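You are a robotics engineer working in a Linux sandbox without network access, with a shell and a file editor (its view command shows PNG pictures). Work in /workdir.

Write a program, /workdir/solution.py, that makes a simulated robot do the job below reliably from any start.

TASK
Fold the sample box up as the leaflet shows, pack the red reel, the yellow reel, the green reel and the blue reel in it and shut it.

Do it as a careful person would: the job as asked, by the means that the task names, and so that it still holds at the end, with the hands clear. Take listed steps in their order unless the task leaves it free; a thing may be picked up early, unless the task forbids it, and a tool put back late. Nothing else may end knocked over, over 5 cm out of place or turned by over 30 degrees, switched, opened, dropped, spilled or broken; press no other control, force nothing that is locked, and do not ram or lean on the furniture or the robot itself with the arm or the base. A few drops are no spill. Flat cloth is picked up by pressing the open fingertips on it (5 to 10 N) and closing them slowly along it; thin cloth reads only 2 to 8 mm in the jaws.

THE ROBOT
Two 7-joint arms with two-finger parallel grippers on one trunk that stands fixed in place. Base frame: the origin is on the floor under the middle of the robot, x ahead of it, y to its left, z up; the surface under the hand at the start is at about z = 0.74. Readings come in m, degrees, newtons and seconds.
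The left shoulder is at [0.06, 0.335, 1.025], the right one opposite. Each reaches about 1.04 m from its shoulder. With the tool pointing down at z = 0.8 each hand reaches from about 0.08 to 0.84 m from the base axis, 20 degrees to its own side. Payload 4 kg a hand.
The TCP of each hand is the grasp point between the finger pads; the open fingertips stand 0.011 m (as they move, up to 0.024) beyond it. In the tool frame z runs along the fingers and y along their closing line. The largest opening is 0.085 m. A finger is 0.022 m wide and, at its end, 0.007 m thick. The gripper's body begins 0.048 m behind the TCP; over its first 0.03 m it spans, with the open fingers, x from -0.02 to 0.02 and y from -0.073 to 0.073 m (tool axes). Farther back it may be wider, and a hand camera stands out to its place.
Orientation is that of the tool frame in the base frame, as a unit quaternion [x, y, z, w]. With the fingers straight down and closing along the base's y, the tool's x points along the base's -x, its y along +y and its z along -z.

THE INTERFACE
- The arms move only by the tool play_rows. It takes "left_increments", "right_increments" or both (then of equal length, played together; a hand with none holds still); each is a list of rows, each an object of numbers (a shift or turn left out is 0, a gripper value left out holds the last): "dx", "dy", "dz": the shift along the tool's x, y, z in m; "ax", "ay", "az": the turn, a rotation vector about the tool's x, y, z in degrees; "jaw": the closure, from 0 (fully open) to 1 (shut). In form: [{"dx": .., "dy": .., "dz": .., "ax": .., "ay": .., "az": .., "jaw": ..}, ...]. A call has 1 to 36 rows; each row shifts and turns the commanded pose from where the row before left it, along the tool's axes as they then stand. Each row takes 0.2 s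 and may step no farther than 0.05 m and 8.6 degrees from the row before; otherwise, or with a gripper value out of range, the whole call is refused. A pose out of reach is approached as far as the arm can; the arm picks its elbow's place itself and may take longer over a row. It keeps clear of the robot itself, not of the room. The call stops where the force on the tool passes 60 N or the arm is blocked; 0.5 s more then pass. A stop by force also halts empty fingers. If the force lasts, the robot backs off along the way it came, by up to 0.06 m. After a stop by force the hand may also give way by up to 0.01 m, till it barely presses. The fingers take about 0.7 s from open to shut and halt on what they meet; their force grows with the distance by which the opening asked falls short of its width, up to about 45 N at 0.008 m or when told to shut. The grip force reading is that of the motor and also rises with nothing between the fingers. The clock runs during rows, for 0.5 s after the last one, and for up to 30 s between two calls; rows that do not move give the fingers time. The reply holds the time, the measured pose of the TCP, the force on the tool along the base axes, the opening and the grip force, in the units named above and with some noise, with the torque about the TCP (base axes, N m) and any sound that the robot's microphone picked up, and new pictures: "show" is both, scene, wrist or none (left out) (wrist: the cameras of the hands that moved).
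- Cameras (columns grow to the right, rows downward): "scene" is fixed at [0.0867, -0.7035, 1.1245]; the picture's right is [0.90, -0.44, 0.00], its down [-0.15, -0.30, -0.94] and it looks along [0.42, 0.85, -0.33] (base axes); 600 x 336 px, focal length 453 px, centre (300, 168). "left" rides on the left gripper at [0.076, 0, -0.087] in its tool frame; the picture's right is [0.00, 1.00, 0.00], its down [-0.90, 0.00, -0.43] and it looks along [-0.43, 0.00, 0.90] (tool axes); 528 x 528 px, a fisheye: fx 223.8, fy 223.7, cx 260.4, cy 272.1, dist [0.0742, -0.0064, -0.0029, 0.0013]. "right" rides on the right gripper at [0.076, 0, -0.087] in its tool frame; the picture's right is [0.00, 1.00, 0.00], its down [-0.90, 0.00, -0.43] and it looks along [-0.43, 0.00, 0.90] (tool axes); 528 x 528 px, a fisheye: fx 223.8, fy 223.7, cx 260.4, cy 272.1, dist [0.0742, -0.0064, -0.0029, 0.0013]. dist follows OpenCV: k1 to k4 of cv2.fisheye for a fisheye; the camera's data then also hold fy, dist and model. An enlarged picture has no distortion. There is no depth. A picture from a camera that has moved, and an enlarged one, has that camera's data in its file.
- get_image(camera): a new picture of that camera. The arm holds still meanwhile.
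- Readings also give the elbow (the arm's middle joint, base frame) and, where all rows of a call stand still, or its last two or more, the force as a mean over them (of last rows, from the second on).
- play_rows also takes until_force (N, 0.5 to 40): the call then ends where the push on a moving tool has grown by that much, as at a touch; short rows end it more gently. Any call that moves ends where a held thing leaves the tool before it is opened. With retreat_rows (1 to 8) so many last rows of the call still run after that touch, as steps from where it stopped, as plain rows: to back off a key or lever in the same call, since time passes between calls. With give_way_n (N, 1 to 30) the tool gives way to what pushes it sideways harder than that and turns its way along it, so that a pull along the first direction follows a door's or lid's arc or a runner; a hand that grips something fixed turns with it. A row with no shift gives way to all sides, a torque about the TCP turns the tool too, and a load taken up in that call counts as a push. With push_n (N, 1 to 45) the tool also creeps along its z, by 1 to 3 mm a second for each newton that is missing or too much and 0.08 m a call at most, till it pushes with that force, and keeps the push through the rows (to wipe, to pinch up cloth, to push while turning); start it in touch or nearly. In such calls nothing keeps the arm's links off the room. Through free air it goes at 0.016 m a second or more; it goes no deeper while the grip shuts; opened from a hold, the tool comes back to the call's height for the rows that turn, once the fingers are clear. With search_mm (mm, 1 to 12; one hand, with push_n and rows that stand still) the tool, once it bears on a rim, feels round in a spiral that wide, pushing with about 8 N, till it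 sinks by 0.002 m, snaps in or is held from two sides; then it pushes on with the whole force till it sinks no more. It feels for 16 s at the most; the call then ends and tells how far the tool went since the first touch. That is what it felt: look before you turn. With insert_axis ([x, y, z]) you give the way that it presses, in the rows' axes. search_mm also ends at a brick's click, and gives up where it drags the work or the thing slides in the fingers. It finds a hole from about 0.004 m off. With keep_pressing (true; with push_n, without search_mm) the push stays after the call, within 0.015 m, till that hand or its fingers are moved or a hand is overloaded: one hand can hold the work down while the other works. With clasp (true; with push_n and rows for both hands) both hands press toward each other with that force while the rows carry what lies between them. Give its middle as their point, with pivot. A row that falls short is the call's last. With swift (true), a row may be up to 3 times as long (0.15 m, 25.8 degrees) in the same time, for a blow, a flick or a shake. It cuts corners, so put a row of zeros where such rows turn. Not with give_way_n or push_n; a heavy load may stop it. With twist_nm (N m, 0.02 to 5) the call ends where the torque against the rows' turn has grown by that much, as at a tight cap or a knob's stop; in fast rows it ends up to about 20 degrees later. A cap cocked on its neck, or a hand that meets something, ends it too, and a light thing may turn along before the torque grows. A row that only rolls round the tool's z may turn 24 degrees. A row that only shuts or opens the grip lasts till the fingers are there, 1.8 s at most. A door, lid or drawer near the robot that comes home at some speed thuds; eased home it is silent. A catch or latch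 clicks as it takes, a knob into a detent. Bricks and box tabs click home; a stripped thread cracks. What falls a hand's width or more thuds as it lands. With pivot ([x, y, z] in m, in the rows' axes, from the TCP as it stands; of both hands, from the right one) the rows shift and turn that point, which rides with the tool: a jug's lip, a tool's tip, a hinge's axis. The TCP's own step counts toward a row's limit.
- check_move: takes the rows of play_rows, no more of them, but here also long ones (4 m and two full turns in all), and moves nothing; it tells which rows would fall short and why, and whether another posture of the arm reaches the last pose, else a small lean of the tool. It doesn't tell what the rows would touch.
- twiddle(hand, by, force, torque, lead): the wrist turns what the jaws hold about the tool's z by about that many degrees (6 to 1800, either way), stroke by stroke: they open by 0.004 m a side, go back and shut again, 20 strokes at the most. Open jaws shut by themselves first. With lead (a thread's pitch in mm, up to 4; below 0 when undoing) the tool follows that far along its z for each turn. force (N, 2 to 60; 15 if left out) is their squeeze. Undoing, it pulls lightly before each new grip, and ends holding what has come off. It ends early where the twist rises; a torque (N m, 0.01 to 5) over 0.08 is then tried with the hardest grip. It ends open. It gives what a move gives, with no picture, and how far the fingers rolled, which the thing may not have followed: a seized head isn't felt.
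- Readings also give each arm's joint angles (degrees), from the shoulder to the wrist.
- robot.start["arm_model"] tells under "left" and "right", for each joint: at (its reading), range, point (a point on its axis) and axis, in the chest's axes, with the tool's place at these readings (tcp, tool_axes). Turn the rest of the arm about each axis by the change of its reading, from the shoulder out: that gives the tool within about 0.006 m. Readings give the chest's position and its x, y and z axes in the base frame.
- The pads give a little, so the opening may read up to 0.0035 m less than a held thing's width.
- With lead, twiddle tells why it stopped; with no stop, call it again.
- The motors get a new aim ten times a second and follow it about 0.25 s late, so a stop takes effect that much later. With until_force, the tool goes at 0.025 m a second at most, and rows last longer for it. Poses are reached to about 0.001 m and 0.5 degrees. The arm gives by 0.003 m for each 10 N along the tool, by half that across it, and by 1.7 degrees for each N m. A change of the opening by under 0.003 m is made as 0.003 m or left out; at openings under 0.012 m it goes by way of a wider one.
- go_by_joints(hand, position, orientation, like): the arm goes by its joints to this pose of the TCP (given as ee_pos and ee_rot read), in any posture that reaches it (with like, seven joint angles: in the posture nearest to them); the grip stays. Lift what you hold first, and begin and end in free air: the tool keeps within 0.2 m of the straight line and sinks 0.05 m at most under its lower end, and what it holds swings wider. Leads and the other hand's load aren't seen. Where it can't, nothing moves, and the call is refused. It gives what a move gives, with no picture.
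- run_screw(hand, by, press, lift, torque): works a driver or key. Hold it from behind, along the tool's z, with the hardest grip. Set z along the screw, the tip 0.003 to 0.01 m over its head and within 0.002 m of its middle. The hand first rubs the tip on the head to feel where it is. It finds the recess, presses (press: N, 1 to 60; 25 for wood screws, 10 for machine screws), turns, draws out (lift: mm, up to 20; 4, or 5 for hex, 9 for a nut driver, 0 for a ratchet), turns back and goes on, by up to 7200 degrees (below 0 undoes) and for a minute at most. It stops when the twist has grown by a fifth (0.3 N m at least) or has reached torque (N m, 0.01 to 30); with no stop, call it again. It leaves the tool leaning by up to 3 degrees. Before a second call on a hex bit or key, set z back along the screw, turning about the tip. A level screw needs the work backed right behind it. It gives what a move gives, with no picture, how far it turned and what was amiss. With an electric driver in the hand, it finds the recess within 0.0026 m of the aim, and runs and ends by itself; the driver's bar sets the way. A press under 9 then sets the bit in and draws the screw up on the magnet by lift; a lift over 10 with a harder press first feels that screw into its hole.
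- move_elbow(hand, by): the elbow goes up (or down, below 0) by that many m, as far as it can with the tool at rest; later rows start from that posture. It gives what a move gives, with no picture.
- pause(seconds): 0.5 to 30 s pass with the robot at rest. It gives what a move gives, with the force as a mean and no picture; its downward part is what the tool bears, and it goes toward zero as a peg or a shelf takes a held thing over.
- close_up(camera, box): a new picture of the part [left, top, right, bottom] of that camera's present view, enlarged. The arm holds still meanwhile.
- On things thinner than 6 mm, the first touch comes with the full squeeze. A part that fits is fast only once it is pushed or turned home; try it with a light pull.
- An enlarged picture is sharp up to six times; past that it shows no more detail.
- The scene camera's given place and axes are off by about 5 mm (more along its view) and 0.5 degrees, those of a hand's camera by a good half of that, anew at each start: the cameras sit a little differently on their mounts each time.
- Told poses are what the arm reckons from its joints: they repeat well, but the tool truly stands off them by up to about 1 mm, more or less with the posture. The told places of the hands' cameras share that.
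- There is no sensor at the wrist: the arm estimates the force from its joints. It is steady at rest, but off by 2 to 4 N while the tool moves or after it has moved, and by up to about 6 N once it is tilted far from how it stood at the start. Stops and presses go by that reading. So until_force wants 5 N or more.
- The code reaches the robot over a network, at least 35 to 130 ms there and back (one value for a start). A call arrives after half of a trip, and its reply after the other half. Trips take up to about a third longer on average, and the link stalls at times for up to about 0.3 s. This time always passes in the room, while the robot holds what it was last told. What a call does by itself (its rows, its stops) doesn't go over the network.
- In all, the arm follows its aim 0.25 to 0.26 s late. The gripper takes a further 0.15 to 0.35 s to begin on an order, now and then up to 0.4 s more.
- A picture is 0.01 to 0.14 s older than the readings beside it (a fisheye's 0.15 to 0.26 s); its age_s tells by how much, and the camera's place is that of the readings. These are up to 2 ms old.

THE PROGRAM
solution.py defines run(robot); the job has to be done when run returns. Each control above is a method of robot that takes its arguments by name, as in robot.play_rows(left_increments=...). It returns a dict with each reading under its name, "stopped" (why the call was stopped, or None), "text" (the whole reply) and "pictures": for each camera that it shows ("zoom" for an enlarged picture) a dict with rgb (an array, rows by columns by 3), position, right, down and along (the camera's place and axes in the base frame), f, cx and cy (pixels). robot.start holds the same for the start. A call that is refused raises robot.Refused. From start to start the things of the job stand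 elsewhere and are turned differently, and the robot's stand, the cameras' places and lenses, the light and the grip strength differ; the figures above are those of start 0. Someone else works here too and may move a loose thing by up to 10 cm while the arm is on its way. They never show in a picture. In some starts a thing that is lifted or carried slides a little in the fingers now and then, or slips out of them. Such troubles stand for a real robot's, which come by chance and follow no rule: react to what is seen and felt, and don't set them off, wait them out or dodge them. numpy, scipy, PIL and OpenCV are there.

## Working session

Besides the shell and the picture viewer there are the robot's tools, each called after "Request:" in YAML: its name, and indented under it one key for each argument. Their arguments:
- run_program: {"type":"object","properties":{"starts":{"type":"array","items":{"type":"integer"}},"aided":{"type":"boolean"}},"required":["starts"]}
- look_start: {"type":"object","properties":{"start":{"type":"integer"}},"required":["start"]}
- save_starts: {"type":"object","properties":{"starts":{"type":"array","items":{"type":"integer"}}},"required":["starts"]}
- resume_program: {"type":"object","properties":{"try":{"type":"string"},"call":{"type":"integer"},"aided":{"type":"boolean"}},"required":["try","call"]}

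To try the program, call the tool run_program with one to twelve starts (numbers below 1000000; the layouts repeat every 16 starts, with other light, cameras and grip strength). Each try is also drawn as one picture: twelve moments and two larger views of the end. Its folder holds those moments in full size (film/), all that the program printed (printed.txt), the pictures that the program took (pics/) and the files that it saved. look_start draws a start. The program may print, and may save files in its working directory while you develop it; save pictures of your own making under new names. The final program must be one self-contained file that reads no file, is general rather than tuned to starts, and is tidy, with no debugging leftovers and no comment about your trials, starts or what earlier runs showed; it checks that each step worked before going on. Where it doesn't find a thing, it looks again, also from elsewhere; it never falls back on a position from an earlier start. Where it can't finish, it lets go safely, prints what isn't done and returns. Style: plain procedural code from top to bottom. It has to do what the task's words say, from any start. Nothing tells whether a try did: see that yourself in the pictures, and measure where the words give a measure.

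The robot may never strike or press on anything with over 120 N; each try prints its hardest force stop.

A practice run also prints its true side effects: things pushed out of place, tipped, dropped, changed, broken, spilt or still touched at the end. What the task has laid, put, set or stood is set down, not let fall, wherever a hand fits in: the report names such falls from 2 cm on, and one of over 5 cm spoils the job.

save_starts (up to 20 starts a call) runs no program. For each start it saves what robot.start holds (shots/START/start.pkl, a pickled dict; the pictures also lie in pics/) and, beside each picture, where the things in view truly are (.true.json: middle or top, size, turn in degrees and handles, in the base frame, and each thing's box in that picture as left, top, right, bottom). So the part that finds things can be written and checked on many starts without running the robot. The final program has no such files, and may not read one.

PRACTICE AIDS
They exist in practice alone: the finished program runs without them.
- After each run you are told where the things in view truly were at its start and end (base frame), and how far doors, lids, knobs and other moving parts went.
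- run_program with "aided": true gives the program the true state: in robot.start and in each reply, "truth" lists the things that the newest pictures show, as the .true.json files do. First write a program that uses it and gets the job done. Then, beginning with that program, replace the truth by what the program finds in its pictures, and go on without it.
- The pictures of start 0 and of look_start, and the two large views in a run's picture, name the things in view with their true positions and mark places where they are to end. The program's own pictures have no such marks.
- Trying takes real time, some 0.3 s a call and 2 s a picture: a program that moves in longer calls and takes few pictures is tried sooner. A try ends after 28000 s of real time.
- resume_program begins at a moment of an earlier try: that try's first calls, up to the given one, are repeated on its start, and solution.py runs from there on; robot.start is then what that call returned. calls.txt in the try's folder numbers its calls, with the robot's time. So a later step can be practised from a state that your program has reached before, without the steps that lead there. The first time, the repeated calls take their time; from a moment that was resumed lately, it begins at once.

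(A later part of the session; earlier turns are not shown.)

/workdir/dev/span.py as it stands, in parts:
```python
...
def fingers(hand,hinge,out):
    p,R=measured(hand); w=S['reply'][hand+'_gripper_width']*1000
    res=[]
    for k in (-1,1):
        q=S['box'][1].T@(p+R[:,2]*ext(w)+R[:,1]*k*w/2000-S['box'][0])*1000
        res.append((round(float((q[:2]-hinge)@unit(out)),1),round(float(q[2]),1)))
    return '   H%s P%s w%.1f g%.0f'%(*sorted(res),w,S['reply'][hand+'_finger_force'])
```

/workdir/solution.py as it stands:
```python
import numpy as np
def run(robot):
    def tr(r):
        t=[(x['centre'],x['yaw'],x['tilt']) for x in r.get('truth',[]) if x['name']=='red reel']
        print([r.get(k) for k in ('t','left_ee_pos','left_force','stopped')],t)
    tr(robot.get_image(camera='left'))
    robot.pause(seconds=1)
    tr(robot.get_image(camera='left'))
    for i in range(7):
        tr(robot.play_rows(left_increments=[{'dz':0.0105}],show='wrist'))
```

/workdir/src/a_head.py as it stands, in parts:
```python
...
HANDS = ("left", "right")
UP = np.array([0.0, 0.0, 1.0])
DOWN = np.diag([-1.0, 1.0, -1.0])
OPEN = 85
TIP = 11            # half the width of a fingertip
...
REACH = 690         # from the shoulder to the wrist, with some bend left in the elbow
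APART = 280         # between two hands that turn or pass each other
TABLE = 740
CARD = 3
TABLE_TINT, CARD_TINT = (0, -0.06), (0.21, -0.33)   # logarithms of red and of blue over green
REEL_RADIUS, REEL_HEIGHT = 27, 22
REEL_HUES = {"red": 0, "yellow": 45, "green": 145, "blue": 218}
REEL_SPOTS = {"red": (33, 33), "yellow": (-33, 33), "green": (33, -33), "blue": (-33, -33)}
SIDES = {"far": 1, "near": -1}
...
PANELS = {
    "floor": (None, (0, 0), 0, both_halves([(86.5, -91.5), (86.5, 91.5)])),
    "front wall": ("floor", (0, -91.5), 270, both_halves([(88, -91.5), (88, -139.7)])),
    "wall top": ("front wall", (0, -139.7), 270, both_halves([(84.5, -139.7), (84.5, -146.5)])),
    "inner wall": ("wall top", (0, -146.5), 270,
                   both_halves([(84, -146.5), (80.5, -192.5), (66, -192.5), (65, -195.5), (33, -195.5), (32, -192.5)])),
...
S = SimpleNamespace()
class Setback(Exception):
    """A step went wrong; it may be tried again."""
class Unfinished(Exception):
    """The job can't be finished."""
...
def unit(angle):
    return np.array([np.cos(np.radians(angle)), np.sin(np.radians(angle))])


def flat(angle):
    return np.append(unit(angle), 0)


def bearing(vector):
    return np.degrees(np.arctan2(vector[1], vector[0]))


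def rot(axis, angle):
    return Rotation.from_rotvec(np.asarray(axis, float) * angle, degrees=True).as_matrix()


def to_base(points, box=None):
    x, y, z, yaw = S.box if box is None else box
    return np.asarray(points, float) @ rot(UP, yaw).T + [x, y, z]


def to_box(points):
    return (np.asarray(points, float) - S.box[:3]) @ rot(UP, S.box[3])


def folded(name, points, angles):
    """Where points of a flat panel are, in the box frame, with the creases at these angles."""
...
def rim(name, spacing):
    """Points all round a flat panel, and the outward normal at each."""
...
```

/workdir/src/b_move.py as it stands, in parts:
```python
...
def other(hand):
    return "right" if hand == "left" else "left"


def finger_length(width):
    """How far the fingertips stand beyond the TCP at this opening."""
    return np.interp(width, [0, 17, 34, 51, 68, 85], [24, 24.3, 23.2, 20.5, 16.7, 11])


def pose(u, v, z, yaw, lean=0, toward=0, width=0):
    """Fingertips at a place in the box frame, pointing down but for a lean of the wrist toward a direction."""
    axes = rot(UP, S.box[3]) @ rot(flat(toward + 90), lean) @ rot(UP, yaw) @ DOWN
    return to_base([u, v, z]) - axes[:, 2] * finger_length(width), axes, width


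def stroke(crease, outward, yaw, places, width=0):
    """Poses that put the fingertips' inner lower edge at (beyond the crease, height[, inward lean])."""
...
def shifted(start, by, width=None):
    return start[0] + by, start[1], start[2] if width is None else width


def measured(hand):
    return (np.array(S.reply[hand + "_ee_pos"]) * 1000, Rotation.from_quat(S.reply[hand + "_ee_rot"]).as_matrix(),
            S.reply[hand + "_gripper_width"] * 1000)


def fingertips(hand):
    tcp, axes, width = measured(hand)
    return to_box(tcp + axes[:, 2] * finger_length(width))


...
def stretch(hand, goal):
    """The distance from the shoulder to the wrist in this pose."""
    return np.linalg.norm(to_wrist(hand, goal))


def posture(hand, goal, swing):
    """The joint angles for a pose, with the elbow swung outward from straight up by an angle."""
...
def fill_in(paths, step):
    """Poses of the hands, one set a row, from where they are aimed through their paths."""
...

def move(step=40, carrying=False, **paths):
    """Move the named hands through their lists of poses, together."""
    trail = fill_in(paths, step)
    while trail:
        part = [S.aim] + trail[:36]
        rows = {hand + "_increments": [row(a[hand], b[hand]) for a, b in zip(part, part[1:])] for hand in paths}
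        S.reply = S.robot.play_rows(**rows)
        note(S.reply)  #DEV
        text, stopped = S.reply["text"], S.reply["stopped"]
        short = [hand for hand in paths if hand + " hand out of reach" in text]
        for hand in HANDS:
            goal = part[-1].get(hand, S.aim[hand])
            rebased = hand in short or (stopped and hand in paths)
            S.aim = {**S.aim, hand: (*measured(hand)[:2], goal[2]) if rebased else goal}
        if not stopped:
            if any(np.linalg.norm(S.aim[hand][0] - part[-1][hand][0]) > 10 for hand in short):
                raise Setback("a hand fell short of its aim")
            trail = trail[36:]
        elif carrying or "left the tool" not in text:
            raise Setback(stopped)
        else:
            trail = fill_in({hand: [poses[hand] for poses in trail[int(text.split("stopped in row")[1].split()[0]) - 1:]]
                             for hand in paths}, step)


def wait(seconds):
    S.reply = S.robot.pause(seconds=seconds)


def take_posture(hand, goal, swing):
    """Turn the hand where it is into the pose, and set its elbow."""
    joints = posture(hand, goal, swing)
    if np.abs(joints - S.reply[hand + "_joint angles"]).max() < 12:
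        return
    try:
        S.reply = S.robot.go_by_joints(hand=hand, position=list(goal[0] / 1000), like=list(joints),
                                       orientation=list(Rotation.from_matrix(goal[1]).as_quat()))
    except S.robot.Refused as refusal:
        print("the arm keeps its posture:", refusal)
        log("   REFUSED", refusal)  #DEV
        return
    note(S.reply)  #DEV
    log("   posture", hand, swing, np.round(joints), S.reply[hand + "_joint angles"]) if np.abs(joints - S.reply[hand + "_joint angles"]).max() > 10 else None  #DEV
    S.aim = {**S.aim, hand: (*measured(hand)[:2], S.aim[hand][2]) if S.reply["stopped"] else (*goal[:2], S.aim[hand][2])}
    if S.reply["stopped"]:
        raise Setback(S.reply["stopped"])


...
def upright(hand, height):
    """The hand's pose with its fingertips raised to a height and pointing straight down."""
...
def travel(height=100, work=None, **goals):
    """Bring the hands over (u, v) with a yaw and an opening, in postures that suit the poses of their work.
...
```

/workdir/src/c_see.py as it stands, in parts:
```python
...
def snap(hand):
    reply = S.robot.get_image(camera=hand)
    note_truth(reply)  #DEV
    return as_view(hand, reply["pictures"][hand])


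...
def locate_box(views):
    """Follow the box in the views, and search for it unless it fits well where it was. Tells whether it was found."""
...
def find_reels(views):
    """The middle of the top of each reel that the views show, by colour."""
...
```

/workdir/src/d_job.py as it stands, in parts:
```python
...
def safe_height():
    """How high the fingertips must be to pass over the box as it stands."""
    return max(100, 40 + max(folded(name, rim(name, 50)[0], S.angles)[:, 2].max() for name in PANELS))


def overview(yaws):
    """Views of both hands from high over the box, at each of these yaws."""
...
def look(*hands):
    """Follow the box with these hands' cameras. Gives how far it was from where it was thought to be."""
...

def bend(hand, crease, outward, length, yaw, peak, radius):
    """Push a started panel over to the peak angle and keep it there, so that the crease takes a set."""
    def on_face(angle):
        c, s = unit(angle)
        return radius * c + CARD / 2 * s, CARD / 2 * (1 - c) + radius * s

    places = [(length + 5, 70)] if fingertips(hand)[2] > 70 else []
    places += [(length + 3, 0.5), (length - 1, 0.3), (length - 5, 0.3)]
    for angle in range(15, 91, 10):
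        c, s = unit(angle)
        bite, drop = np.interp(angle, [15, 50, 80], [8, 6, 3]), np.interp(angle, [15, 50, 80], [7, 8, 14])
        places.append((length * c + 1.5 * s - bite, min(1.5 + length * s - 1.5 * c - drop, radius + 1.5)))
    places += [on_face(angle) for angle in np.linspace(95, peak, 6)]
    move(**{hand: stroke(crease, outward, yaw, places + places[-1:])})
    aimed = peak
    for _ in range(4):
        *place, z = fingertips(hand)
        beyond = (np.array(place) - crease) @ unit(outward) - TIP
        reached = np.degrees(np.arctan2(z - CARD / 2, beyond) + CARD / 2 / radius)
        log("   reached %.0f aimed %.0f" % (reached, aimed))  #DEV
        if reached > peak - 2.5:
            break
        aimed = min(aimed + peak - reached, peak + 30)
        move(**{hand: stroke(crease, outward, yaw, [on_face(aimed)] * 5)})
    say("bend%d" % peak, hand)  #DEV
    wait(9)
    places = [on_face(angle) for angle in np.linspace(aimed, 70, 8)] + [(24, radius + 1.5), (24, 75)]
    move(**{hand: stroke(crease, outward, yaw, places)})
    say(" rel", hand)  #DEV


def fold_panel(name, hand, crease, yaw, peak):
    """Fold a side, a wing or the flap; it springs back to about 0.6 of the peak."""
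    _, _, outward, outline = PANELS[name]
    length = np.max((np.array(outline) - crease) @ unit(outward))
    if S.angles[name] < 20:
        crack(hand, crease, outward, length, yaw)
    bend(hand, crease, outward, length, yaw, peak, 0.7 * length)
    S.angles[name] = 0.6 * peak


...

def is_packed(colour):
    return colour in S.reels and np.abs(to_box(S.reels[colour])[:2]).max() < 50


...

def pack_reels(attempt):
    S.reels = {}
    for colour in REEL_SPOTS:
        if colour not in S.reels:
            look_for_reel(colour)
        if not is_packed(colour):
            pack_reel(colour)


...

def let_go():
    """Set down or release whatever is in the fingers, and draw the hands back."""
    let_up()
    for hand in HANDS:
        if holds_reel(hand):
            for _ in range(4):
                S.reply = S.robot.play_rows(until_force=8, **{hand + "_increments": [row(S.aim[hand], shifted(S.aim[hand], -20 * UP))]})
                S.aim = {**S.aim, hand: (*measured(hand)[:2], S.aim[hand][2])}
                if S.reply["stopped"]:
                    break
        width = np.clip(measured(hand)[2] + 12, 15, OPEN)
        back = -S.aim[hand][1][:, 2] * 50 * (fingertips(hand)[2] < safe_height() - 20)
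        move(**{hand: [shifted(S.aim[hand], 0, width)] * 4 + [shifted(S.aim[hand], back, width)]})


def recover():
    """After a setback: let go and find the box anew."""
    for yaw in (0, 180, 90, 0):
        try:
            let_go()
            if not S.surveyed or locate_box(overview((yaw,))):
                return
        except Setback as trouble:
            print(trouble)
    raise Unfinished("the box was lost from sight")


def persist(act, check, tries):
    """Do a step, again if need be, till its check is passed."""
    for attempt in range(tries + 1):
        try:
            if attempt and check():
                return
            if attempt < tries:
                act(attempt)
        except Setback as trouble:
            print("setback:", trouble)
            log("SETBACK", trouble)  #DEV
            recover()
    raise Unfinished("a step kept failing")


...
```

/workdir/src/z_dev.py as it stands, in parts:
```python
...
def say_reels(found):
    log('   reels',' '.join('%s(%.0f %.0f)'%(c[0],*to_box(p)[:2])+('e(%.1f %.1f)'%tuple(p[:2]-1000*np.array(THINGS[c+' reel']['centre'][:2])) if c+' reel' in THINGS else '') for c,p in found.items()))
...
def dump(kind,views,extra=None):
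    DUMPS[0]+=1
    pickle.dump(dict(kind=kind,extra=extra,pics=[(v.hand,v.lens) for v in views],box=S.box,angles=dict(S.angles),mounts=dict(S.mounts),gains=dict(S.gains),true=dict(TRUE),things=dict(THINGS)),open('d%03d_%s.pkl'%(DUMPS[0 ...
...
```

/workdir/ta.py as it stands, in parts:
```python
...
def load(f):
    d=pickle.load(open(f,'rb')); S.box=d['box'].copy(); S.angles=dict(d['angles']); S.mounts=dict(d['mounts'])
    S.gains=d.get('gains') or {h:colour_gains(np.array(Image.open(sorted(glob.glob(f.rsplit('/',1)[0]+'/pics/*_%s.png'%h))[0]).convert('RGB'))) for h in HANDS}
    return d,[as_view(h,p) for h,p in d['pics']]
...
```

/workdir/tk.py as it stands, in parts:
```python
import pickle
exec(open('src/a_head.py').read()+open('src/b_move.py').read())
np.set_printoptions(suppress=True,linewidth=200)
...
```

View /workdir/runs/063_start28/film.png

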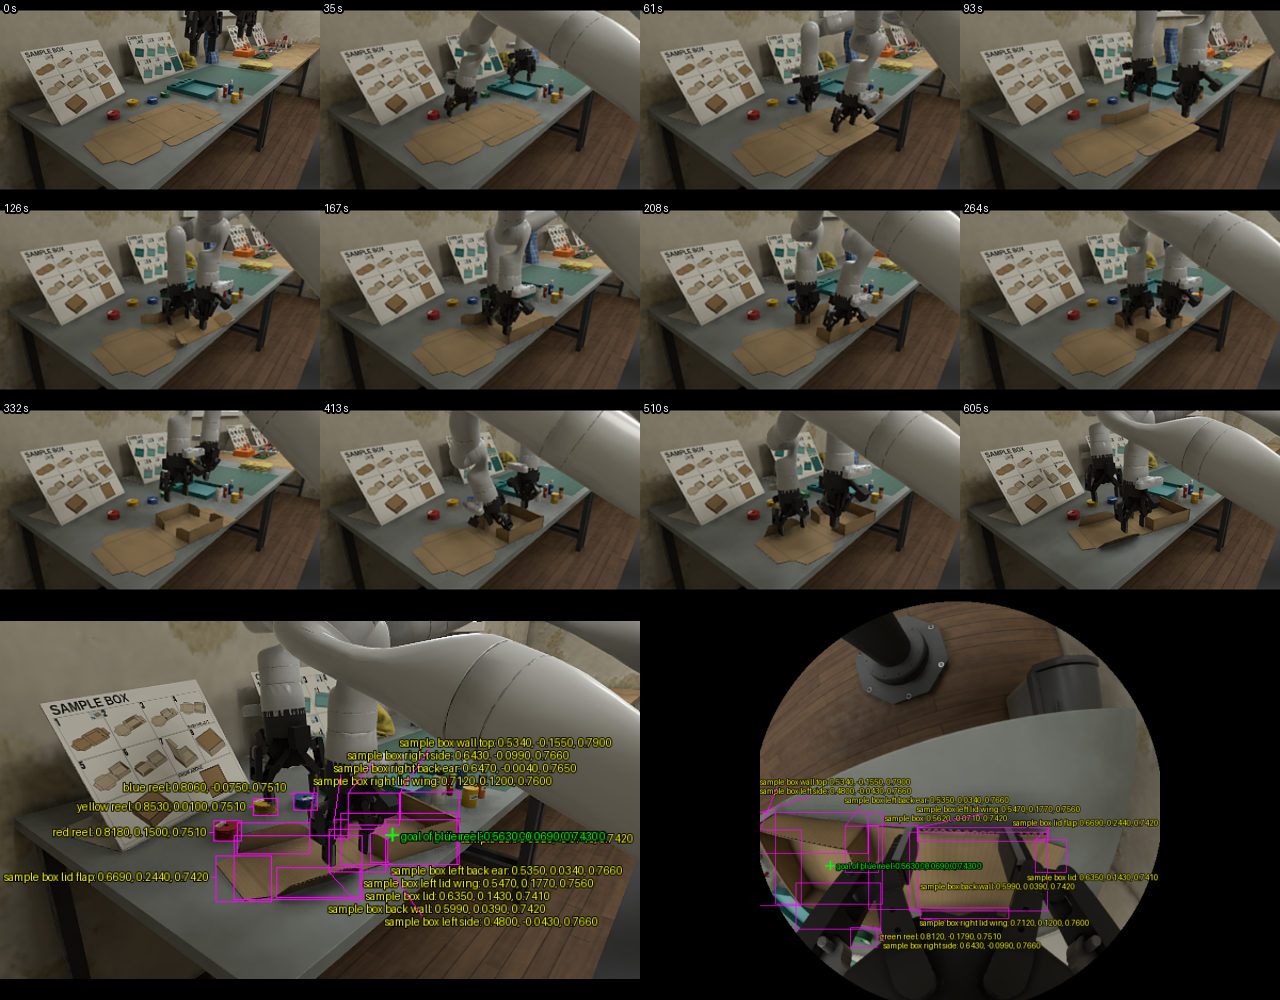

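```bash
cd /workdir && cp -r src src_bak_065 && python - <<'E'
import re
def sub(path, old, new, count=1):
    s=open(path).read()
    assert s.count(old)>=1, (path, old)
    assert count!=1 or s.count(old)==1, (path, old, s.count(old))
    open(path,'w').write(s.replace(old,new))
B='src/b_move.py'; D='src/d_job.py'; A='src/a_head.py'
sub(A,'REEL_RADIUS, REEL_HEIGHT = 27, 22\n','REEL_RADIUS, REEL_HEIGHT = 27, 22\nROUND_REEL, ON_REEL = 68, 40   # openings that pass and that squeeze a reel\n')
sub(B,'''def pose(u, v, z, yaw, lean=0, toward=0, width=0):
    """Fingertips at a place in the box frame, pointing down but for a lean of the wrist toward a direction."""
    axes = rot(UP, S.box[3]) @ rot(flat(toward + 90), lean) @ rot(UP, yaw) @ DOWN
    return to_base([u, v, z]) - axes[:, 2] * finger_length(width), axes, width
''','''def leaned(start, lean, toward):
    """The pose turned about its fingertips, so that the wrist leans toward a direction."""
    tcp, axes, width = start
    turned = rot(flat(S.box[3] + toward + 90), lean) @ axes
    return tcp + (axes - turned)[:, 2] * finger_length(width), turned, width


def pose(u, v, z, yaw, lean=0, toward=0, width=0):
    """Fingertips at a place in the box frame, pointing down but for a lean. The camera trails the yaw's direction."""
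    return leaned((to_base([u, v, z + finger_length(width)]), rot(UP, S.box[3] + yaw) @ DOWN, width), lean, toward)
''')
sub(B,'''def move(step=40, carrying=False, **paths):
    """Move the named hands through their lists of poses, together."""
    trail = fill_in(paths, step)
''','''def move(step=40, carrying=False, touch=None, **paths):
    """Move the named hands through their lists of poses, together. With a touch (N), go slowly and end at one."""
    trail = fill_in(paths, step)
''')
sub(B,'S.reply = S.robot.play_rows(**rows)\n','S.reply = S.robot.play_rows(**rows, **({"until_force": touch} if touch else {}))\n')
sub(B,'''        elif carrying or "left the tool" not in text:
''','''        elif touch:
            return
        elif carrying or "left the tool" not in text:
''')
sub(B,'''def wait(seconds):''','''def try_move(**options):
    """A move that may fall short."""
    try:
        move(**options)
    except Setback as trouble:
        print("a move fell short:", trouble)


def wait(seconds):''')
sub(B,'''    joints = posture(hand, goal, swing)
    if np.abs(joints - S.reply[hand + "_joint angles"]).max() < 12:
        return
''','''    joints = posture(hand, goal, swing)
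    astray = np.linalg.norm(measured(hand)[0] - S.aim[hand][0]) > 2.5
    log("   astray", hand, np.round(measured(hand)[0] - S.aim[hand][0], 1)) if astray else None  #DEV
    if astray:
        S.aim = {**S.aim, hand: (*measured(hand)[:2], S.aim[hand][2])}
    elif np.abs(joints - S.reply[hand + "_joint angles"]).max() < 12:
        return
''')
# bend with tilt
sub(D,'''def bend(hand, crease, outward, length, yaw, peak, radius):
    """Push a started panel over to the peak angle and keep it there, so that the crease takes a set."""
    def on_face(angle):
''','''def bend(hand, crease, outward, length, yaw, peak, tilt):
    """Push a started panel over to the peak angle and keep it there, so that the crease takes a set.

    The wrist tilts to the robot's right, where the arm would else be in the other's way.
    """
    radius, rise = 0.7 * length, 7 * unit(tilt)[1] * UP

    def push(places):
        move(**{hand: [shifted(leaned(goal, tilt, 270), rise) for goal in stroke(crease, outward, yaw, places)]})

    def on_face(angle):
''')
sub(D,'    move(**{hand: stroke(crease, outward, yaw, places + places[-1:])})\n','    push(places + places[-1:])\n')
sub(D,'        move(**{hand: stroke(crease, outward, yaw, [on_face(aimed)] * 5)})\n','        push([on_face(aimed)] * 5)\n')
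sub(D,'''    places = [on_face(angle) for angle in np.linspace(aimed, 70, 8)] + [(24, radius + 1.5), (24, 75)]
    move(**{hand: stroke(crease, outward, yaw, places)})
''','''    push([on_face(angle) for angle in np.linspace(aimed, 70, 8)] + [(24, radius + 1.5), (24, 75)])
''')
sub(D,'        *place, z = fingertips(hand)\n','        *place, z = fingertips(hand) - rise\n')
sub(D,'    bend(hand, crease, outward, length, yaw, peak, 0.7 * length)\n','    bend(hand, crease, outward, length, yaw, peak, 12 if (name, hand) == ("near wing", "right") else 0)\n')

s=open(D).read()
a=s.index('def is_packed(colour):'); b=s.index('def pack_reels(attempt):')
s=s[:a]+'''def reel_place(colour):
    """Where the reel's underside is, in the box frame."""
    u, v, _ = to_box(S.reels[colour])
    return u, v, CARD * (max(abs(u), abs(v)) < 85)


def is_inside(colour):
    return colour in S.reels and np.abs(reel_place(colour)[:2]).max() < 63


def places_taken(colour):
    """Where the other reels lie in the box, or are to lie."""
    return np.array([reel_place(name)[:2] if is_inside(name) else spot for name, spot in REEL_SPOTS.items()
                     if name != colour])


def is_packed(colour):
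    """The reel lies in the box and leaves room for those to come."""
    spots = [spot for name, spot in REEL_SPOTS.items() if not is_inside(name)]
    return is_inside(colour) and all(np.linalg.norm(np.subtract(reel_place(colour)[:2], spot)) > 52 for spot in spots)


def obstacles(colour):
    """Points on the raised parts of the box and on the other reels."""
    points = [to_base(folded(name, rim(name, 8)[0], S.angles)) for name in PANELS]
    points += [[reel + REEL_RADIUS * flat(angle) for angle in range(0, 360, 15)]
               for name, reel in S.reels.items() if name != colour]
    points = np.vstack(points)
    return points[points[:, 2] > TABLE + 10]


def crowding(goal, points):
    """By how much the hand lacks a safe gap to the points, on its way straight down to this pose."""
    tcp, axes, width = goal
    local = (points - tcp - np.array([0, 15, 30, 50, 75, 100, 130])[:, None, None] * UP) @ axes
    local = np.stack([local[..., 0], np.abs(local[..., 1]), finger_length(width) - local[..., 2]], -1)
    finger = (-TIP, width / 2, 0), (TIP, width / 2 + 12, 37)
    links = (-20, -50, 37), (20, width / 2 + 31, 90)
    body = (-62, -50, 90), (100, 50, 250)
    gap = min(np.maximum(low - local, local - high).max(axis=-1).min() for low, high in (finger, links, body))
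    return max(6 - gap, 0)


def facing(hand, u, v):
    """The yaw at (u, v) with the camera on the side away from the hand's shoulder."""
    return bearing(to_box(S.shoulders[hand]) - [u, v, 0])


def at_reel(u, v, z, yaw, lean, width=2 * REEL_RADIUS):
    """The pose with the fingers round a reel whose underside is at z, leaning away from the hand's camera."""
    return pose(u, v, z + 3 + TIP * abs(unit(lean)[1]), yaw, lean, yaw, width)


def choose_grasp(hand, colour):
    """The yaw and the lean that reach the reel with room to spare. Far out, a lean keeps the camera in."""
    place, points = reel_place(colour), obstacles(colour)
    usual = facing(hand, *place[:2]), np.interp(place[0], [190, 240], [0, 12])

    def cost(grasp):
        goal = at_reel(*place, *grasp, ROUND_REEL)
        too_far = max(stretch(hand, shifted(goal, 75 * UP)) - REACH - 10, 0)
        return 3 * crowding(goal, points) + too_far + np.abs(np.subtract(grasp, usual)) @ [0.05, 0.2]

    grasp = min(((usual[0] + turn, lean) for turn in range(-90, 91, 15) for lean in range(-16, 41, 4)), key=cost)
    log("   grasp", colour, hand, np.round(place), "turn %.0f lean %.0f cost %.1f" % (grasp[0] - usual[0], grasp[1], cost(grasp)))  #DEV
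    return grasp


def choose_place(hand, colour):
    """The place near the reel's spot, and the yaw, that leave room for the reel and the fingers."""
    spot, taken, points = REEL_SPOTS[colour], places_taken(colour), obstacles(colour)
    usual = (*spot, facing(hand, 0, 0))

    def cost(place):
        u, v, yaw = place
        overlap = max(2 * REEL_RADIUS + 6 - np.linalg.norm(taken - [u, v], axis=1).min(), 0)
        tight = crowding(at_reel(u, v, CARD, yaw, 0, ROUND_REEL - 4), points)
        return 3 * (overlap + tight) + np.abs(np.subtract(place, usual)) @ [0.3, 0.3, 0.03]

    shifts = range(-15, 16, 5)
    place = min(((spot[0] + du, spot[1] + dv, usual[2] + turn) for du in shifts for dv in shifts
                 for turn in range(-75, 76, 15)), key=cost)
    log("   place", colour, np.round(place), "turn %.0f cost %.1f" % (place[2] - usual[2], cost(place)))  #DEV
    return place


def holds_reel(hand):
    return S.aim[hand][2] == ON_REEL and abs(measured(hand)[2] - 2 * REEL_RADIUS) < 5


def check_hold(hand):
    if not holds_reel(hand):
        raise Setback("the reel is not in the fingers")


def pick_reel(hand, colour):
    """Come down on the reel, looking on the way, and take it. Gives the hand's yaw and lean."""
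    u, v, z = reel_place(colour)
    yaw, lean = choose_grasp(hand, colour)
    travel(safe_height(), {hand: [at_reel(u, v, z, yaw, lean)]},
           **{hand: (min(u, 110), v, yaw, ROUND_REEL), other(hand): (0, 300 if hand == "right" else -280, 0, OPEN)})
    for height in (75, 28):
        move(**{hand: [at_reel(u, v, z + height, yaw, lean, ROUND_REEL)] * 3})
        view = snap(hand)
        dump("reel", [view], colour)  #DEV
        found = find_reels([view])
        say_reels(found)  #DEV
        if colour not in found or np.linalg.norm(found[colour] - S.reels[colour]) > 20:
            raise Setback(f"the {colour} reel is not where it was")
        S.reels[colour] = found[colour]
        u, v, z = reel_place(colour)
    grip = at_reel(u, v, z, yaw, lean)
    move(step=5, touch=10, **{hand: [shifted(grip, height * UP, ROUND_REEL) for height in (25, 0, 0)]})
    if np.linalg.norm(measured(hand)[0] - grip[0]) > 6:
        raise Setback("a finger came down on something")
    move(**{hand: [shifted(S.aim[hand], 0, ON_REEL)]})
    say("grip %s" % colour, hand)  #DEV
    check_hold(hand)
    return yaw, lean


def carry(hand, tilt, stops):
    """Carry a reel that was picked with a lean through stops of (u, v, clear height, yaw), as upright as can be."""
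    poses = []
    for u, v, z, yaw in stops:
        lean = next((lean for lean in range(40) if stretch(hand, at_reel(u, v, z, yaw, lean)) < REACH + 10), 40)
        droop = (REEL_RADIUS + TIP) * abs(unit(tilt - lean)[1])
        poses.append(shifted(at_reel(u, v, z + droop, yaw, lean), 0, ON_REEL))
    move(step=25, carrying=True, **{hand: poses})
    say("carry", hand)  #DEV
    check_hold(hand)


def pack_reel(colour):
    """Carry the reel low, round the raised lid and over the side, and set it down on the floor of the box."""
    u, v, inside = reel_place(colour)
    hand = min(HANDS, key=lambda hand: stretch(hand, pose(u, v, 0, 0)))
    yaw, lean = pick_reel(hand, colour)
    u, v, inside = reel_place(colour)
    del S.reels[colour]
    move(step=10, carrying=True, **{hand: [shifted(S.aim[hand], 32 * UP)]})
    if not inside:
        sign, clear, entry = np.copysign(1, u), np.copysign(max(abs(u), 185), u), np.clip(v, -30, 10)
        carry(hand, lean, [(clear, v, 32, yaw), (clear, v, 32, facing(hand, clear, v)),
                           (185 * sign, entry, 32, facing(hand, 185 * sign, entry))])
        look(*HANDS)
        carry(hand, lean, [(sign * u, entry, z, facing(hand, sign * u, entry)) for u, z in ((135, 61), (48, 61), (25, 35))])
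    u, v, yaw = choose_place(hand, colour)
    carry(hand, lean, [(u, v, 35, yaw)] * 2)
    drop = fingertips(hand)[2] - CARD - 2
    move(step=5, touch=12, **{hand: [shifted(S.aim[hand], -drop * UP)] * 2})
    say("down", hand)  #DEV
    move(**{hand: [shifted(S.aim[hand], 0, ROUND_REEL - 4)]})
    move(step=25, **{hand: [shifted(S.aim[hand], 50 * UP)] + [shifted(S.aim[hand], 110 * UP, OPEN)] * 3})
    view = snap(hand)
    dump("packed", [view], colour)  #DEV
    locate_box([view])
    S.reels.update(find_reels([view]))
    say_reels(S.reels)  #DEV
    if not is_packed(colour):
        raise Setback(f"the {colour} reel is not seen in its place")


'''+s[b:]
s=s.replace('''    u, v, inside = reel_place(colour)
    hand = min(HANDS, key=lambda hand: stretch(hand, pose(u, v, 0, 0)))
''','''    hand = min(HANDS, key=lambda hand: stretch(hand, pose(*reel_place(colour), 0)))
''')
a=s.index('def let_go():'); b=s.index('def persist(')
s=s[:a]+'''def let_go():
    """Set down or release whatever is in the fingers, and draw the hands back, up and apart."""
    for hand in list(S.pressing):
        try_move(step=10, **{hand: [S.pressing.pop(hand)]})
    for hand in filter(holds_reel, HANDS):
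        try_move(step=5, touch=8, **{hand: [shifted(S.aim[hand], -fingertips(hand)[2] * UP)]})
    try_move(**{hand: [shifted(S.aim[hand], 0, np.clip(measured(hand)[2] + 12, 15, OPEN))] * 4 for hand in HANDS})
    lacks = {hand: max(safe_height() - fingertips(hand)[2], 0) for hand in HANDS}
    try_move(**{hand: [shifted(S.aim[hand], -S.aim[hand][1][:, 2] * min(lacks[hand], 60))] for hand in HANDS})
    apart = max(APART - (S.aim["left"][0] - S.aim["right"][0])[1], 0) / 2 * flat(90)
    try_move(**{hand: [upright(hand, safe_height()), shifted(upright(hand, safe_height()), sign * apart)]
                for hand, sign in zip(HANDS, (1, -1))})


def recover():
    """After a setback: let go and find the box anew."""
    for yaw in (0, 180, 90, 0):
        let_go()
        try:
            if not S.surveyed or locate_box(overview((yaw,))):
                return
        except Setback as trouble:
            print("setback:", trouble)
            log("SETBACK in recover", trouble)  #DEV
    raise Unfinished("the box was lost from sight")


'''+s[b:]
s=s.replace('''        try:
            let_go()
        except Setback as trouble:
            print(trouble)
''','''        let_go()
''')
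open(D,'w').write(s)
E
./mk2 dev && python - <<'E'
import pickle,time
exec(open('/workdir/solution.py').read())
log=print
st=pickle.load(open('/workdir/runs/063_start18/state_pack_reels.pkl','rb')); vars(S).update(st)
print(np.round(pose(10,20,3,40,20,100,30)[0],2))
S.reels={c:to_base([*p,23.5]) for c,p in dict(red=(212,223),yellow=(273,136),green=(252,-35),blue=(215,-180)).items()}
for c in REEL_SPOTS:
    t=time.time(); h=min(HANDS, key=lambda hand: stretch(hand, pose(*reel_place(c), 0))); choose_grasp(h,c); del S.reels[c]; p=choose_place(h,c); S.reels[c]=to_base([*p[:2],23.5]); print(time.time()-t, is_packed(c))
for p in [(118,0),(-58,30),(0,0),(0,-125),(120,200),(92,371),(57,57),(120,120),(0,60)]:
    S.reels={'red':to_base([*p,23.5])}
    h=min(HANDS, key=lambda hand: stretch(hand, pose(*reel_place('red'), 0))); choose_grasp(h,'red')
E
```

```text
[367.12  27.81 765.04]
   grasp red left [212. 223.   0.] turn 0 lean 4 cost 0.3
   place red [ 28.  33. 211.] turn 75 cost 3.8
0.5149185657501221 True
   grasp yellow left [273. 136.   0.] turn 0 lean 12 cost 0.0
   place yellow [-33.  33. 151.] turn 15 cost 1.9
0.5163886547088623 True
   grasp green right [252. -35.   0.] turn 0 lean 12 cost 0.0
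   place green [  28.  -28. -127.] turn 0 cost 21.9
0.5179784297943115 True
   grasp blue right [ 215. -180.    0.] turn 0 lean 4 cost 0.4
   place blue [ -33.  -28. -127.] turn 0 cost 29.7
0.4846470355987549 True
   grasp red right [118.   0.   0.] turn -45 lean 0 cost 2.2
   grasp red left [-58.  30.   3.] turn 30 lean -16 cost 18.1
   grasp red left [0. 0. 3.] turn 0 lean 0 cost 0.0
   grasp red right [  -0. -125.    0.] turn 45 lean 0 cost 2.2
   grasp red left [120. 200.   0.] turn 0 lean -16 cost 11.2
   grasp red left [ 92. 371.   0.] turn 0 lean 0 cost 0.0
   grasp red left [57. 57.  3.] turn 30 lean 16 cost 25.2
   grasp red left [120. 120.   0.] turn 30 lean -4 cost 2.3
   grasp red left [ 0. 60.  3.] turn 30 lean 0 cost 1.5
```

```bash
cd /workdir && python - <<'E'
def sub(path, old, new):
    s=open(path).read()
    assert s.count(old)==1, (path, old, s.count(old))
    open(path,'w').write(s.replace(old,new))
B='src/b_move.py'; D='src/d_job.py'; A='src/a_head.py'
sub(D,'''    finger = (-TIP, width / 2, 0), (TIP, width / 2 + 12, 37)
    links = (-20, -50, 37), (20, width / 2 + 31, 90)
    body = (-62, -50, 90), (100, 50, 250)
    gap = min(np.maximum(low - local, local - high).max(axis=-1).min() for low, high in (finger, links, body))
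    return max(6 - gap, 0)
''','''    finger = (-TIP, width / 2, 0), (TIP, width / 2 + 11, 38)
    knuckle = (-20, -50, 38), (20, width / 2 + 14, 50)
    links = (-20, -50, 50), (20, width / 2 + 31, 90)
    body = (-62, -50, 90), (100, 50, 250)
    return max(5 - min(np.maximum(low - local, local - high).max(axis=-1).min()
                       for low, high in (finger, knuckle, links, body)), 0)
''')
sub(A,'{"red": (33, 33), "yellow": (-33, 33), "green": (33, -33), "blue": (-33, -33)}','{"red": (32, 33), "yellow": (-32, 33), "green": (32, -31), "blue": (-32, -31)}')
E
cat > tp.py <<'E'
import pickle,time
exec(open('/workdir/solution.py').read())
log=print
st=pickle.load(open('/workdir/runs/063_start18/state_pack_reels.pkl','rb')); vars(S).update(st)
S.reels={c:to_base([*p,23.5]) for c,p in dict(red=(212,223),yellow=(273,136),green=(252,-35),blue=(215,-180)).items()}
for c in REEL_SPOTS:
    t=time.time(); h=min(HANDS, key=lambda hand: stretch(hand, pose(*reel_place(c), 0))); choose_grasp(h,c); del S.reels[c]; p=choose_place(h,c); S.reels[c]=to_base([*p[:2],23.5]); print(time.time()-t, is_packed(c))
for p in [(118,0),(-58,30),(0,0),(0,-125),(120,200),(92,371),(57,57),(120,120),(0,60)]:
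    S.reels={'red':to_base([*p,23.5])}
    h=min(HANDS, key=lambda hand: stretch(hand, pose(*reel_place('red'), 0))); choose_grasp(h,'red')
E
./mk2 dev && python tp.py
```

```text
   grasp red left [212. 223.   0.] turn 0 lean 4 cost 0.3
   place red [ 32.  33. 136.] turn 0 cost 0.0
0.6580500602722168 True
   grasp yellow left [273. 136.   0.] turn 0 lean 12 cost 0.0
   place yellow [-32.  33. 136.] turn 0 cost 0.0
0.6583373546600342 True
   grasp green right [252. -35.   0.] turn 0 lean 12 cost 0.0
   place green [  32.  -31. -112.] turn 15 cost 0.6
0.6696610450744629 True
   grasp blue right [ 215. -180.    0.] turn 0 lean 4 cost 0.4
   place blue [ -37.  -31. -127.] turn 0 cost 6.3
0.6413571834564209 True
   grasp red right [118.   0.   0.] turn -45 lean 0 cost 2.2
   grasp red left [-58.  30.   3.] turn 45 lean 0 cost 2.2
   grasp red left [0. 0. 3.] turn 0 lean 0 cost 0.0
   grasp red right [  -0. -125.    0.] turn 45 lean 0 cost 2.2
   grasp red left [120. 200.   0.] turn 0 lean -16 cost 8.2
   grasp red left [ 92. 371.   0.] turn 0 lean 0 cost 0.0
   grasp red left [57. 57.  3.] turn 30 lean 12 cost 21.4
   grasp red left [120. 120.   0.] turn 30 lean -4 cost 2.3
   grasp red left [ 0. 60.  3.] turn 15 lean 0 cost 0.8
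```

Request:
run_program:
  starts: [28,25,19,27,21,22,23,24,26,30,31,16]
  aided: true

```text
start 28: the program ran to its end; ended at 975 s after 421 calls; force stops 0; side effects: none; picture: runs/066_start28/film.png
truly, at the start (base frame, m): sample box middle [0.612, 0.008, 0.741], turned -9.0 degrees; red reel middle [0.818, 0.15, 0.751], turned 110.0 degrees; sample box inside top [0.612, 0.009, 0.743], turned -9.0 degrees; yellow reel middle [0.853, 0.01, 0.751], turned 96.0 degrees; green reel middle [0.812, -0.179, 0.751], turned 160.0 degrees; blue reel middle [0.806, -0.075, 0.751], turned -112.0 degrees; alcohol bottle middle [0.575, -0.295, 0.783], turned -90.0 degrees; grease pot middle [0.51, -0.329, 0.763], turned -90.0 degrees; needle case middle [0.575, -0.365, 0.775], turned -90.0 degrees; sample box left back ear middle [0.521, 0.139, 0.741], turned to 0.0 degrees (shut 90.0, open 0.0); nozzle tube middle [0.51, -0.401, 0.77], turned -90.0 degrees; sample box left side middle [0.503, 0.025, 0.741], turned to 0.0 degrees (shut 90.0, open 0.0); sample box left lid wing middle [0.548, 0.25, 0.741], turned to 0.0 degrees (shut 90.0, open 0.0); sample box inner wall middle [0.586, -0.16, 0.741], turned to 0.0 degrees (shut 90.0, open 0.0); oil dropper middle [0.575, -0.43, 0.779], turned -90.0 degrees; sample box wall top middle [0.59, -0.134, 0.741], turned to -0.0 degrees (shut 90.0, open 0.0)
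truly, at the end (base frame, m): sample box middle [0.528, -0.052, 0.741], turned -10.0 degrees; sample box inside top [0.528, -0.05, 0.743], turned -10.0 degrees; alcohol bottle middle [0.575, -0.295, 0.783], turned -90.0 degrees; sample box left lid wing middle [0.449, -0.033, 0.77], turned to 93.6 degrees (shut 90.0, open 0.0); sample box lid middle [0.529, -0.045, 0.789], turned to 93.0 degrees (shut 90.0, open 0.0); sample box left side middle [0.443, -0.036, 0.766], turned to 90.3 degrees (shut 90.0, open 0.0); needle case middle [0.575, -0.365, 0.775], turned -90.0 degrees; grease pot middle [0.51, -0.329, 0.763], turned -90.0 degrees; sample box back wall middle [0.544, 0.039, 0.766], turned to 87.4 degrees (shut 90.0, open 0.0); nozzle tube middle [0.51, -0.401, 0.77], turned -90.0 degrees; sample box wall top middle [0.511, -0.139, 0.79], turned to 87.8 degrees (shut 90.0, open 0.0); oil dropper middle [0.575, -0.43, 0.779], turned -90.0 degrees; sample box front wall middle [0.511, -0.142, 0.766], turned to 89.4 degrees (shut 90.0, open 0.0); sample box lid flap middle [0.513, -0.131, 0.769], turned to 86.6 degrees (shut 90.0, open 0.0); sample box inner wall middle [0.512, -0.135, 0.766], turned to 91.3 degrees (shut 90.0, open 0.0); sample box right lid wing middle [0.607, -0.062, 0.77], turned to 96.0 degrees (shut 90.0, open 0.0)
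truly, parts that move: sample box left back ear turns from 90 (shut) to 0 (open) degrees: 0 at the start, -48.4 to 146.4 on the way, 89.4 at the end; sample box left side turns from 90 (shut) to 0 (open) degrees: 0 at the start, -0.3 to 151.7 on the way, 90.3 at the end; sample box left lid wing turns from 90 (shut) to 0 (open) degrees: 0 at the start, 0 to 157 on the way, 93.6 at the end; sample box inner wall turns from 90 (shut) to 0 (open) degrees: 0 at the start, 0 to 108.9 on the way, 91.3 at the end; sample box wall top turns from 90 (shut) to 0 (open) degrees: -0 at the start, -0 to 98.7 on the way, 87.8 at the end; sample box lid turns from 90 (shut) to 0 (open) degrees: 0 at the start, -1.1 to 93 on the way, 93 at the end; sample box front wall turns from 90 (shut) to 0 (open) degrees: -0 at the start, -0 to 90.6 on the way, 89.4 at the end; sample box right lid wing turns from 90 (shut) to 0 (open) degrees: 0 at the start, 0 to 161 on the way, 96 at the end
the arm keeps its posture: it found no way there; nothing moved
The box is folded, packed and shut.

start 25: the program ran to its end; ended at 1772 s after 737 calls; force stops 0; side effects: none; picture: runs/066_start25/film.png
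truly, at the start (base frame, m): sample box middle [0.435, -0.053, 0.741], turned 30.0 degrees; red reel middle [0.658, 0.192, 0.751], turned -110.0 degrees; sample box inside top [0.434, -0.052, 0.743], turned 30.0 degrees; yellow reel middle [0.7, 0.026, 0.751], turned -130.0 degrees; green reel middle [0.721, -0.059, 0.751], turned -78.0 degrees; blue reel middle [0.715, -0.171, 0.751], turned -72.0 degrees; sample box wall top middle [0.507, -0.177, 0.741], turned to -0.0 degrees (shut 90.0, open 0.0); sample box inner wall middle [0.521, -0.2, 0.741], turned to -0.0 degrees (shut 90.0, open 0.0); sample box front wall middle [0.494, -0.153, 0.741], turned to -0.0 degrees (shut 90.0, open 0.0); sample box left front ear middle [0.399, -0.211, 0.741], turned to -0.0 degrees (shut 90.0, open 0.0); sample box right front ear middle [0.59, -0.099, 0.741], turned to -0.0 degrees (shut 90.0, open 0.0); alcohol bottle middle [0.425, -0.345, 0.783], turned -90.0 degrees; sample box right back ear middle [0.473, 0.102, 0.741], turned to 0.0 degrees (shut 90.0, open 0.0); sample box right lid wing middle [0.406, 0.195, 0.741], turned to 0.0 degrees (shut 90.0, open 0.0); sample box left side middle [0.34, -0.109, 0.741], turned to 0.0 degrees (shut 90.0, open 0.0); sample box right side middle [0.531, 0.002, 0.741], turned to 0.0 degrees (shut 90.0, open 0.0)
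truly, at the end (base frame, m): sample box middle [0.458, -0.095, 0.741], turned 30.0 degrees; red reel middle [0.47, -0.052, 0.754], turned -145.0 degrees; sample box inside top [0.457, -0.094, 0.743], turned 30.0 degrees; yellow reel middle [0.412, -0.083, 0.754], turned -120.0 degrees; green reel middle [0.5, -0.107, 0.754], turned -9.0 degrees; blue reel middle [0.715, -0.171, 0.751], turned -72.0 degrees; sample box right side middle [0.533, -0.053, 0.766], turned to 90.4 degrees (shut 90.0, open 0.0); sample box right back ear middle [0.465, 0.012, 0.765], turned to 85.9 degrees (shut 90.0, open 0.0); sample box wall top middle [0.501, -0.172, 0.79], turned to 90.2 degrees (shut 90.0, open 0.0); sample box right lid wing middle [0.428, 0.119, 0.828], turned to 95.8 degrees (shut 90.0, open 0.0); sample box inner wall middle [0.5, -0.169, 0.766], turned to 89.0 degrees (shut 90.0, open 0.0); teal caddy middle [0.595, -0.415, 0.753], turned -90.0 degrees; sample box front wall middle [0.503, -0.175, 0.766], turned to 89.4 degrees (shut 90.0, open 0.0); sample box back wall middle [0.402, 0.002, 0.754], turned to 31.3 degrees (shut 90.0, open 0.0); sample box left back ear middle [0.362, -0.047, 0.765], turned to 87.3 degrees (shut 90.0, open 0.0); sample box left side middle [0.383, -0.138, 0.766], turned to 90.4 degrees (shut 90.0, open 0.0)
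truly, parts that move: sample box wall top turns from 90 (shut) to 0 (open) degrees: -0 at the start, -0 to 98.7 on the way, 90.2 at the end; sample box inner wall turns from 90 (shut) to 0 (open) degrees: -0 at the start, -0 to 109.6 on the way, 89 at the end; sample box front wall turns from 90 (shut) to 0 (open) degrees: -0 at the start, -0 to 90.6 on the way, 89.4 at the end; sample box left front ear turns from 90 (shut) to 0 (open) degrees: -0 at the start, -59.9 to 146.1 on the way, 89.6 at the end; sample box right front ear turns from 90 (shut) to 0 (open) degrees: -0 at the start, -59.2 to 147 on the way, 89.6 at the end; sample box right back ear turns from 90 (shut) to 0 (open) degrees: 0 at the start, -59.2 to 144.8 on the way, 85.9 at the end; sample box right lid wing turns from 90 (shut) to 0 (open) degrees: 0 at the start, 0 to 160.7 on the way, 95.8 at the end; sample box left side turns from 90 (shut) to 0 (open) degrees: 0 at the start, 0 to 155.1 on the way, 90.4 at the end
setback: the blue reel is not where it was
setback: the blue reel is not where it was
setback: the blue reel is not where it was
setback: the blue reel is not where it was
setback: the blue reel is not where it was
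setback: the blue reel is not where it was
setback: the blue reel is not where it was
setback: the blue reel is not where it was
setback: the blue reel is not where it was
setback: the blue reel is not where it was
setback: the blue reel is not where it was
setback: the blue reel is not where it was
Stopped: a step kept failing. Not done: pack the reels; shut the lid

start 19: the program ran to its end; ended at 903 s after 390 calls; force stops 0; side effects: none; picture: runs/066_start19/film.png
truly, at the start (base frame, m): sample box middle [0.434, 0.024, 0.741], turned 11.0 degrees; red reel middle [0.67, 0.212, 0.751], turned 172.0 degrees; sample box inside top [0.434, 0.026, 0.743], turned 11.0 degrees; yellow reel middle [0.678, 0.049, 0.751], turned -103.0 degrees; green reel middle [0.711, -0.079, 0.751], turned 58.0 degrees; blue reel middle [0.728, -0.227, 0.751], turned 155.0 degrees; sample box right lid wing middle [0.491, 0.269, 0.741], turned to 0.0 degrees (shut 90.0, open 0.0); sample box right back ear middle [0.521, 0.158, 0.741], turned to 0.0 degrees (shut 90.0, open 0.0); sample box inner wall middle [0.466, -0.143, 0.741], turned to 0.0 degrees (shut 90.0, open 0.0); sample box wall top middle [0.461, -0.116, 0.741], turned to -0.0 degrees (shut 90.0, open 0.0); sample box lid middle [0.392, 0.247, 0.741], turned to 0.0 degrees (shut 90.0, open 0.0); sample box back wall middle [0.413, 0.138, 0.741], turned to -0.0 degrees (shut 90.0, open 0.0); sample box front wall middle [0.456, -0.089, 0.741], turned to -0.0 degrees (shut 90.0, open 0.0); sample box right front ear middle [0.565, -0.07, 0.741], turned to -0.0 degrees (shut 90.0, open 0.0); alcohol bottle middle [0.425, -0.345, 0.783], turned -90.0 degrees; sample box right side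 middle [0.543, 0.045, 0.741], turned to 0.0 degrees (shut 90.0, open 0.0)
truly, at the end (base frame, m): sample box middle [0.443, -0.024, 0.741], turned 9.0 degrees; sample box inside top [0.443, -0.022, 0.743], turned 9.0 degrees; sample box left lid wing middle [0.362, -0.033, 0.769], turned to 92.9 degrees (shut 90.0, open 0.0); sample box lid middle [0.442, -0.017, 0.788], turned to 93.5 degrees (shut 90.0, open 0.0); sample box left side middle [0.358, -0.038, 0.766], turned to 90.1 degrees (shut 90.0, open 0.0); sample box back wall middle [0.428, 0.068, 0.766], turned to 87.4 degrees (shut 90.0, open 0.0); sample box wall top middle [0.457, -0.111, 0.79], turned to 88.4 degrees (shut 90.0, open 0.0); sample box front wall middle [0.458, -0.114, 0.766], turned to 89.4 degrees (shut 90.0, open 0.0); alcohol bottle middle [0.425, -0.345, 0.783], turned -90.0 degrees; sample box inner wall middle [0.457, -0.107, 0.766], turned to 90.7 degrees (shut 90.0, open 0.0); sample box lid flap middle [0.456, -0.103, 0.767], turned to 86.2 degrees (shut 90.0, open 0.0); sample box right lid wing middle [0.521, -0.007, 0.769], turned to 95.7 degrees (shut 90.0, open 0.0); sample box right side middle [0.528, -0.01, 0.766], turned to 90.6 degrees (shut 90.0, open 0.0); needle case middle [0.425, -0.415, 0.775], turned -90.0 degrees; teal caddy middle [0.595, -0.415, 0.753], turned -90.0 degrees; grease pot middle [0.36, -0.379, 0.763], turned -90.0 degrees
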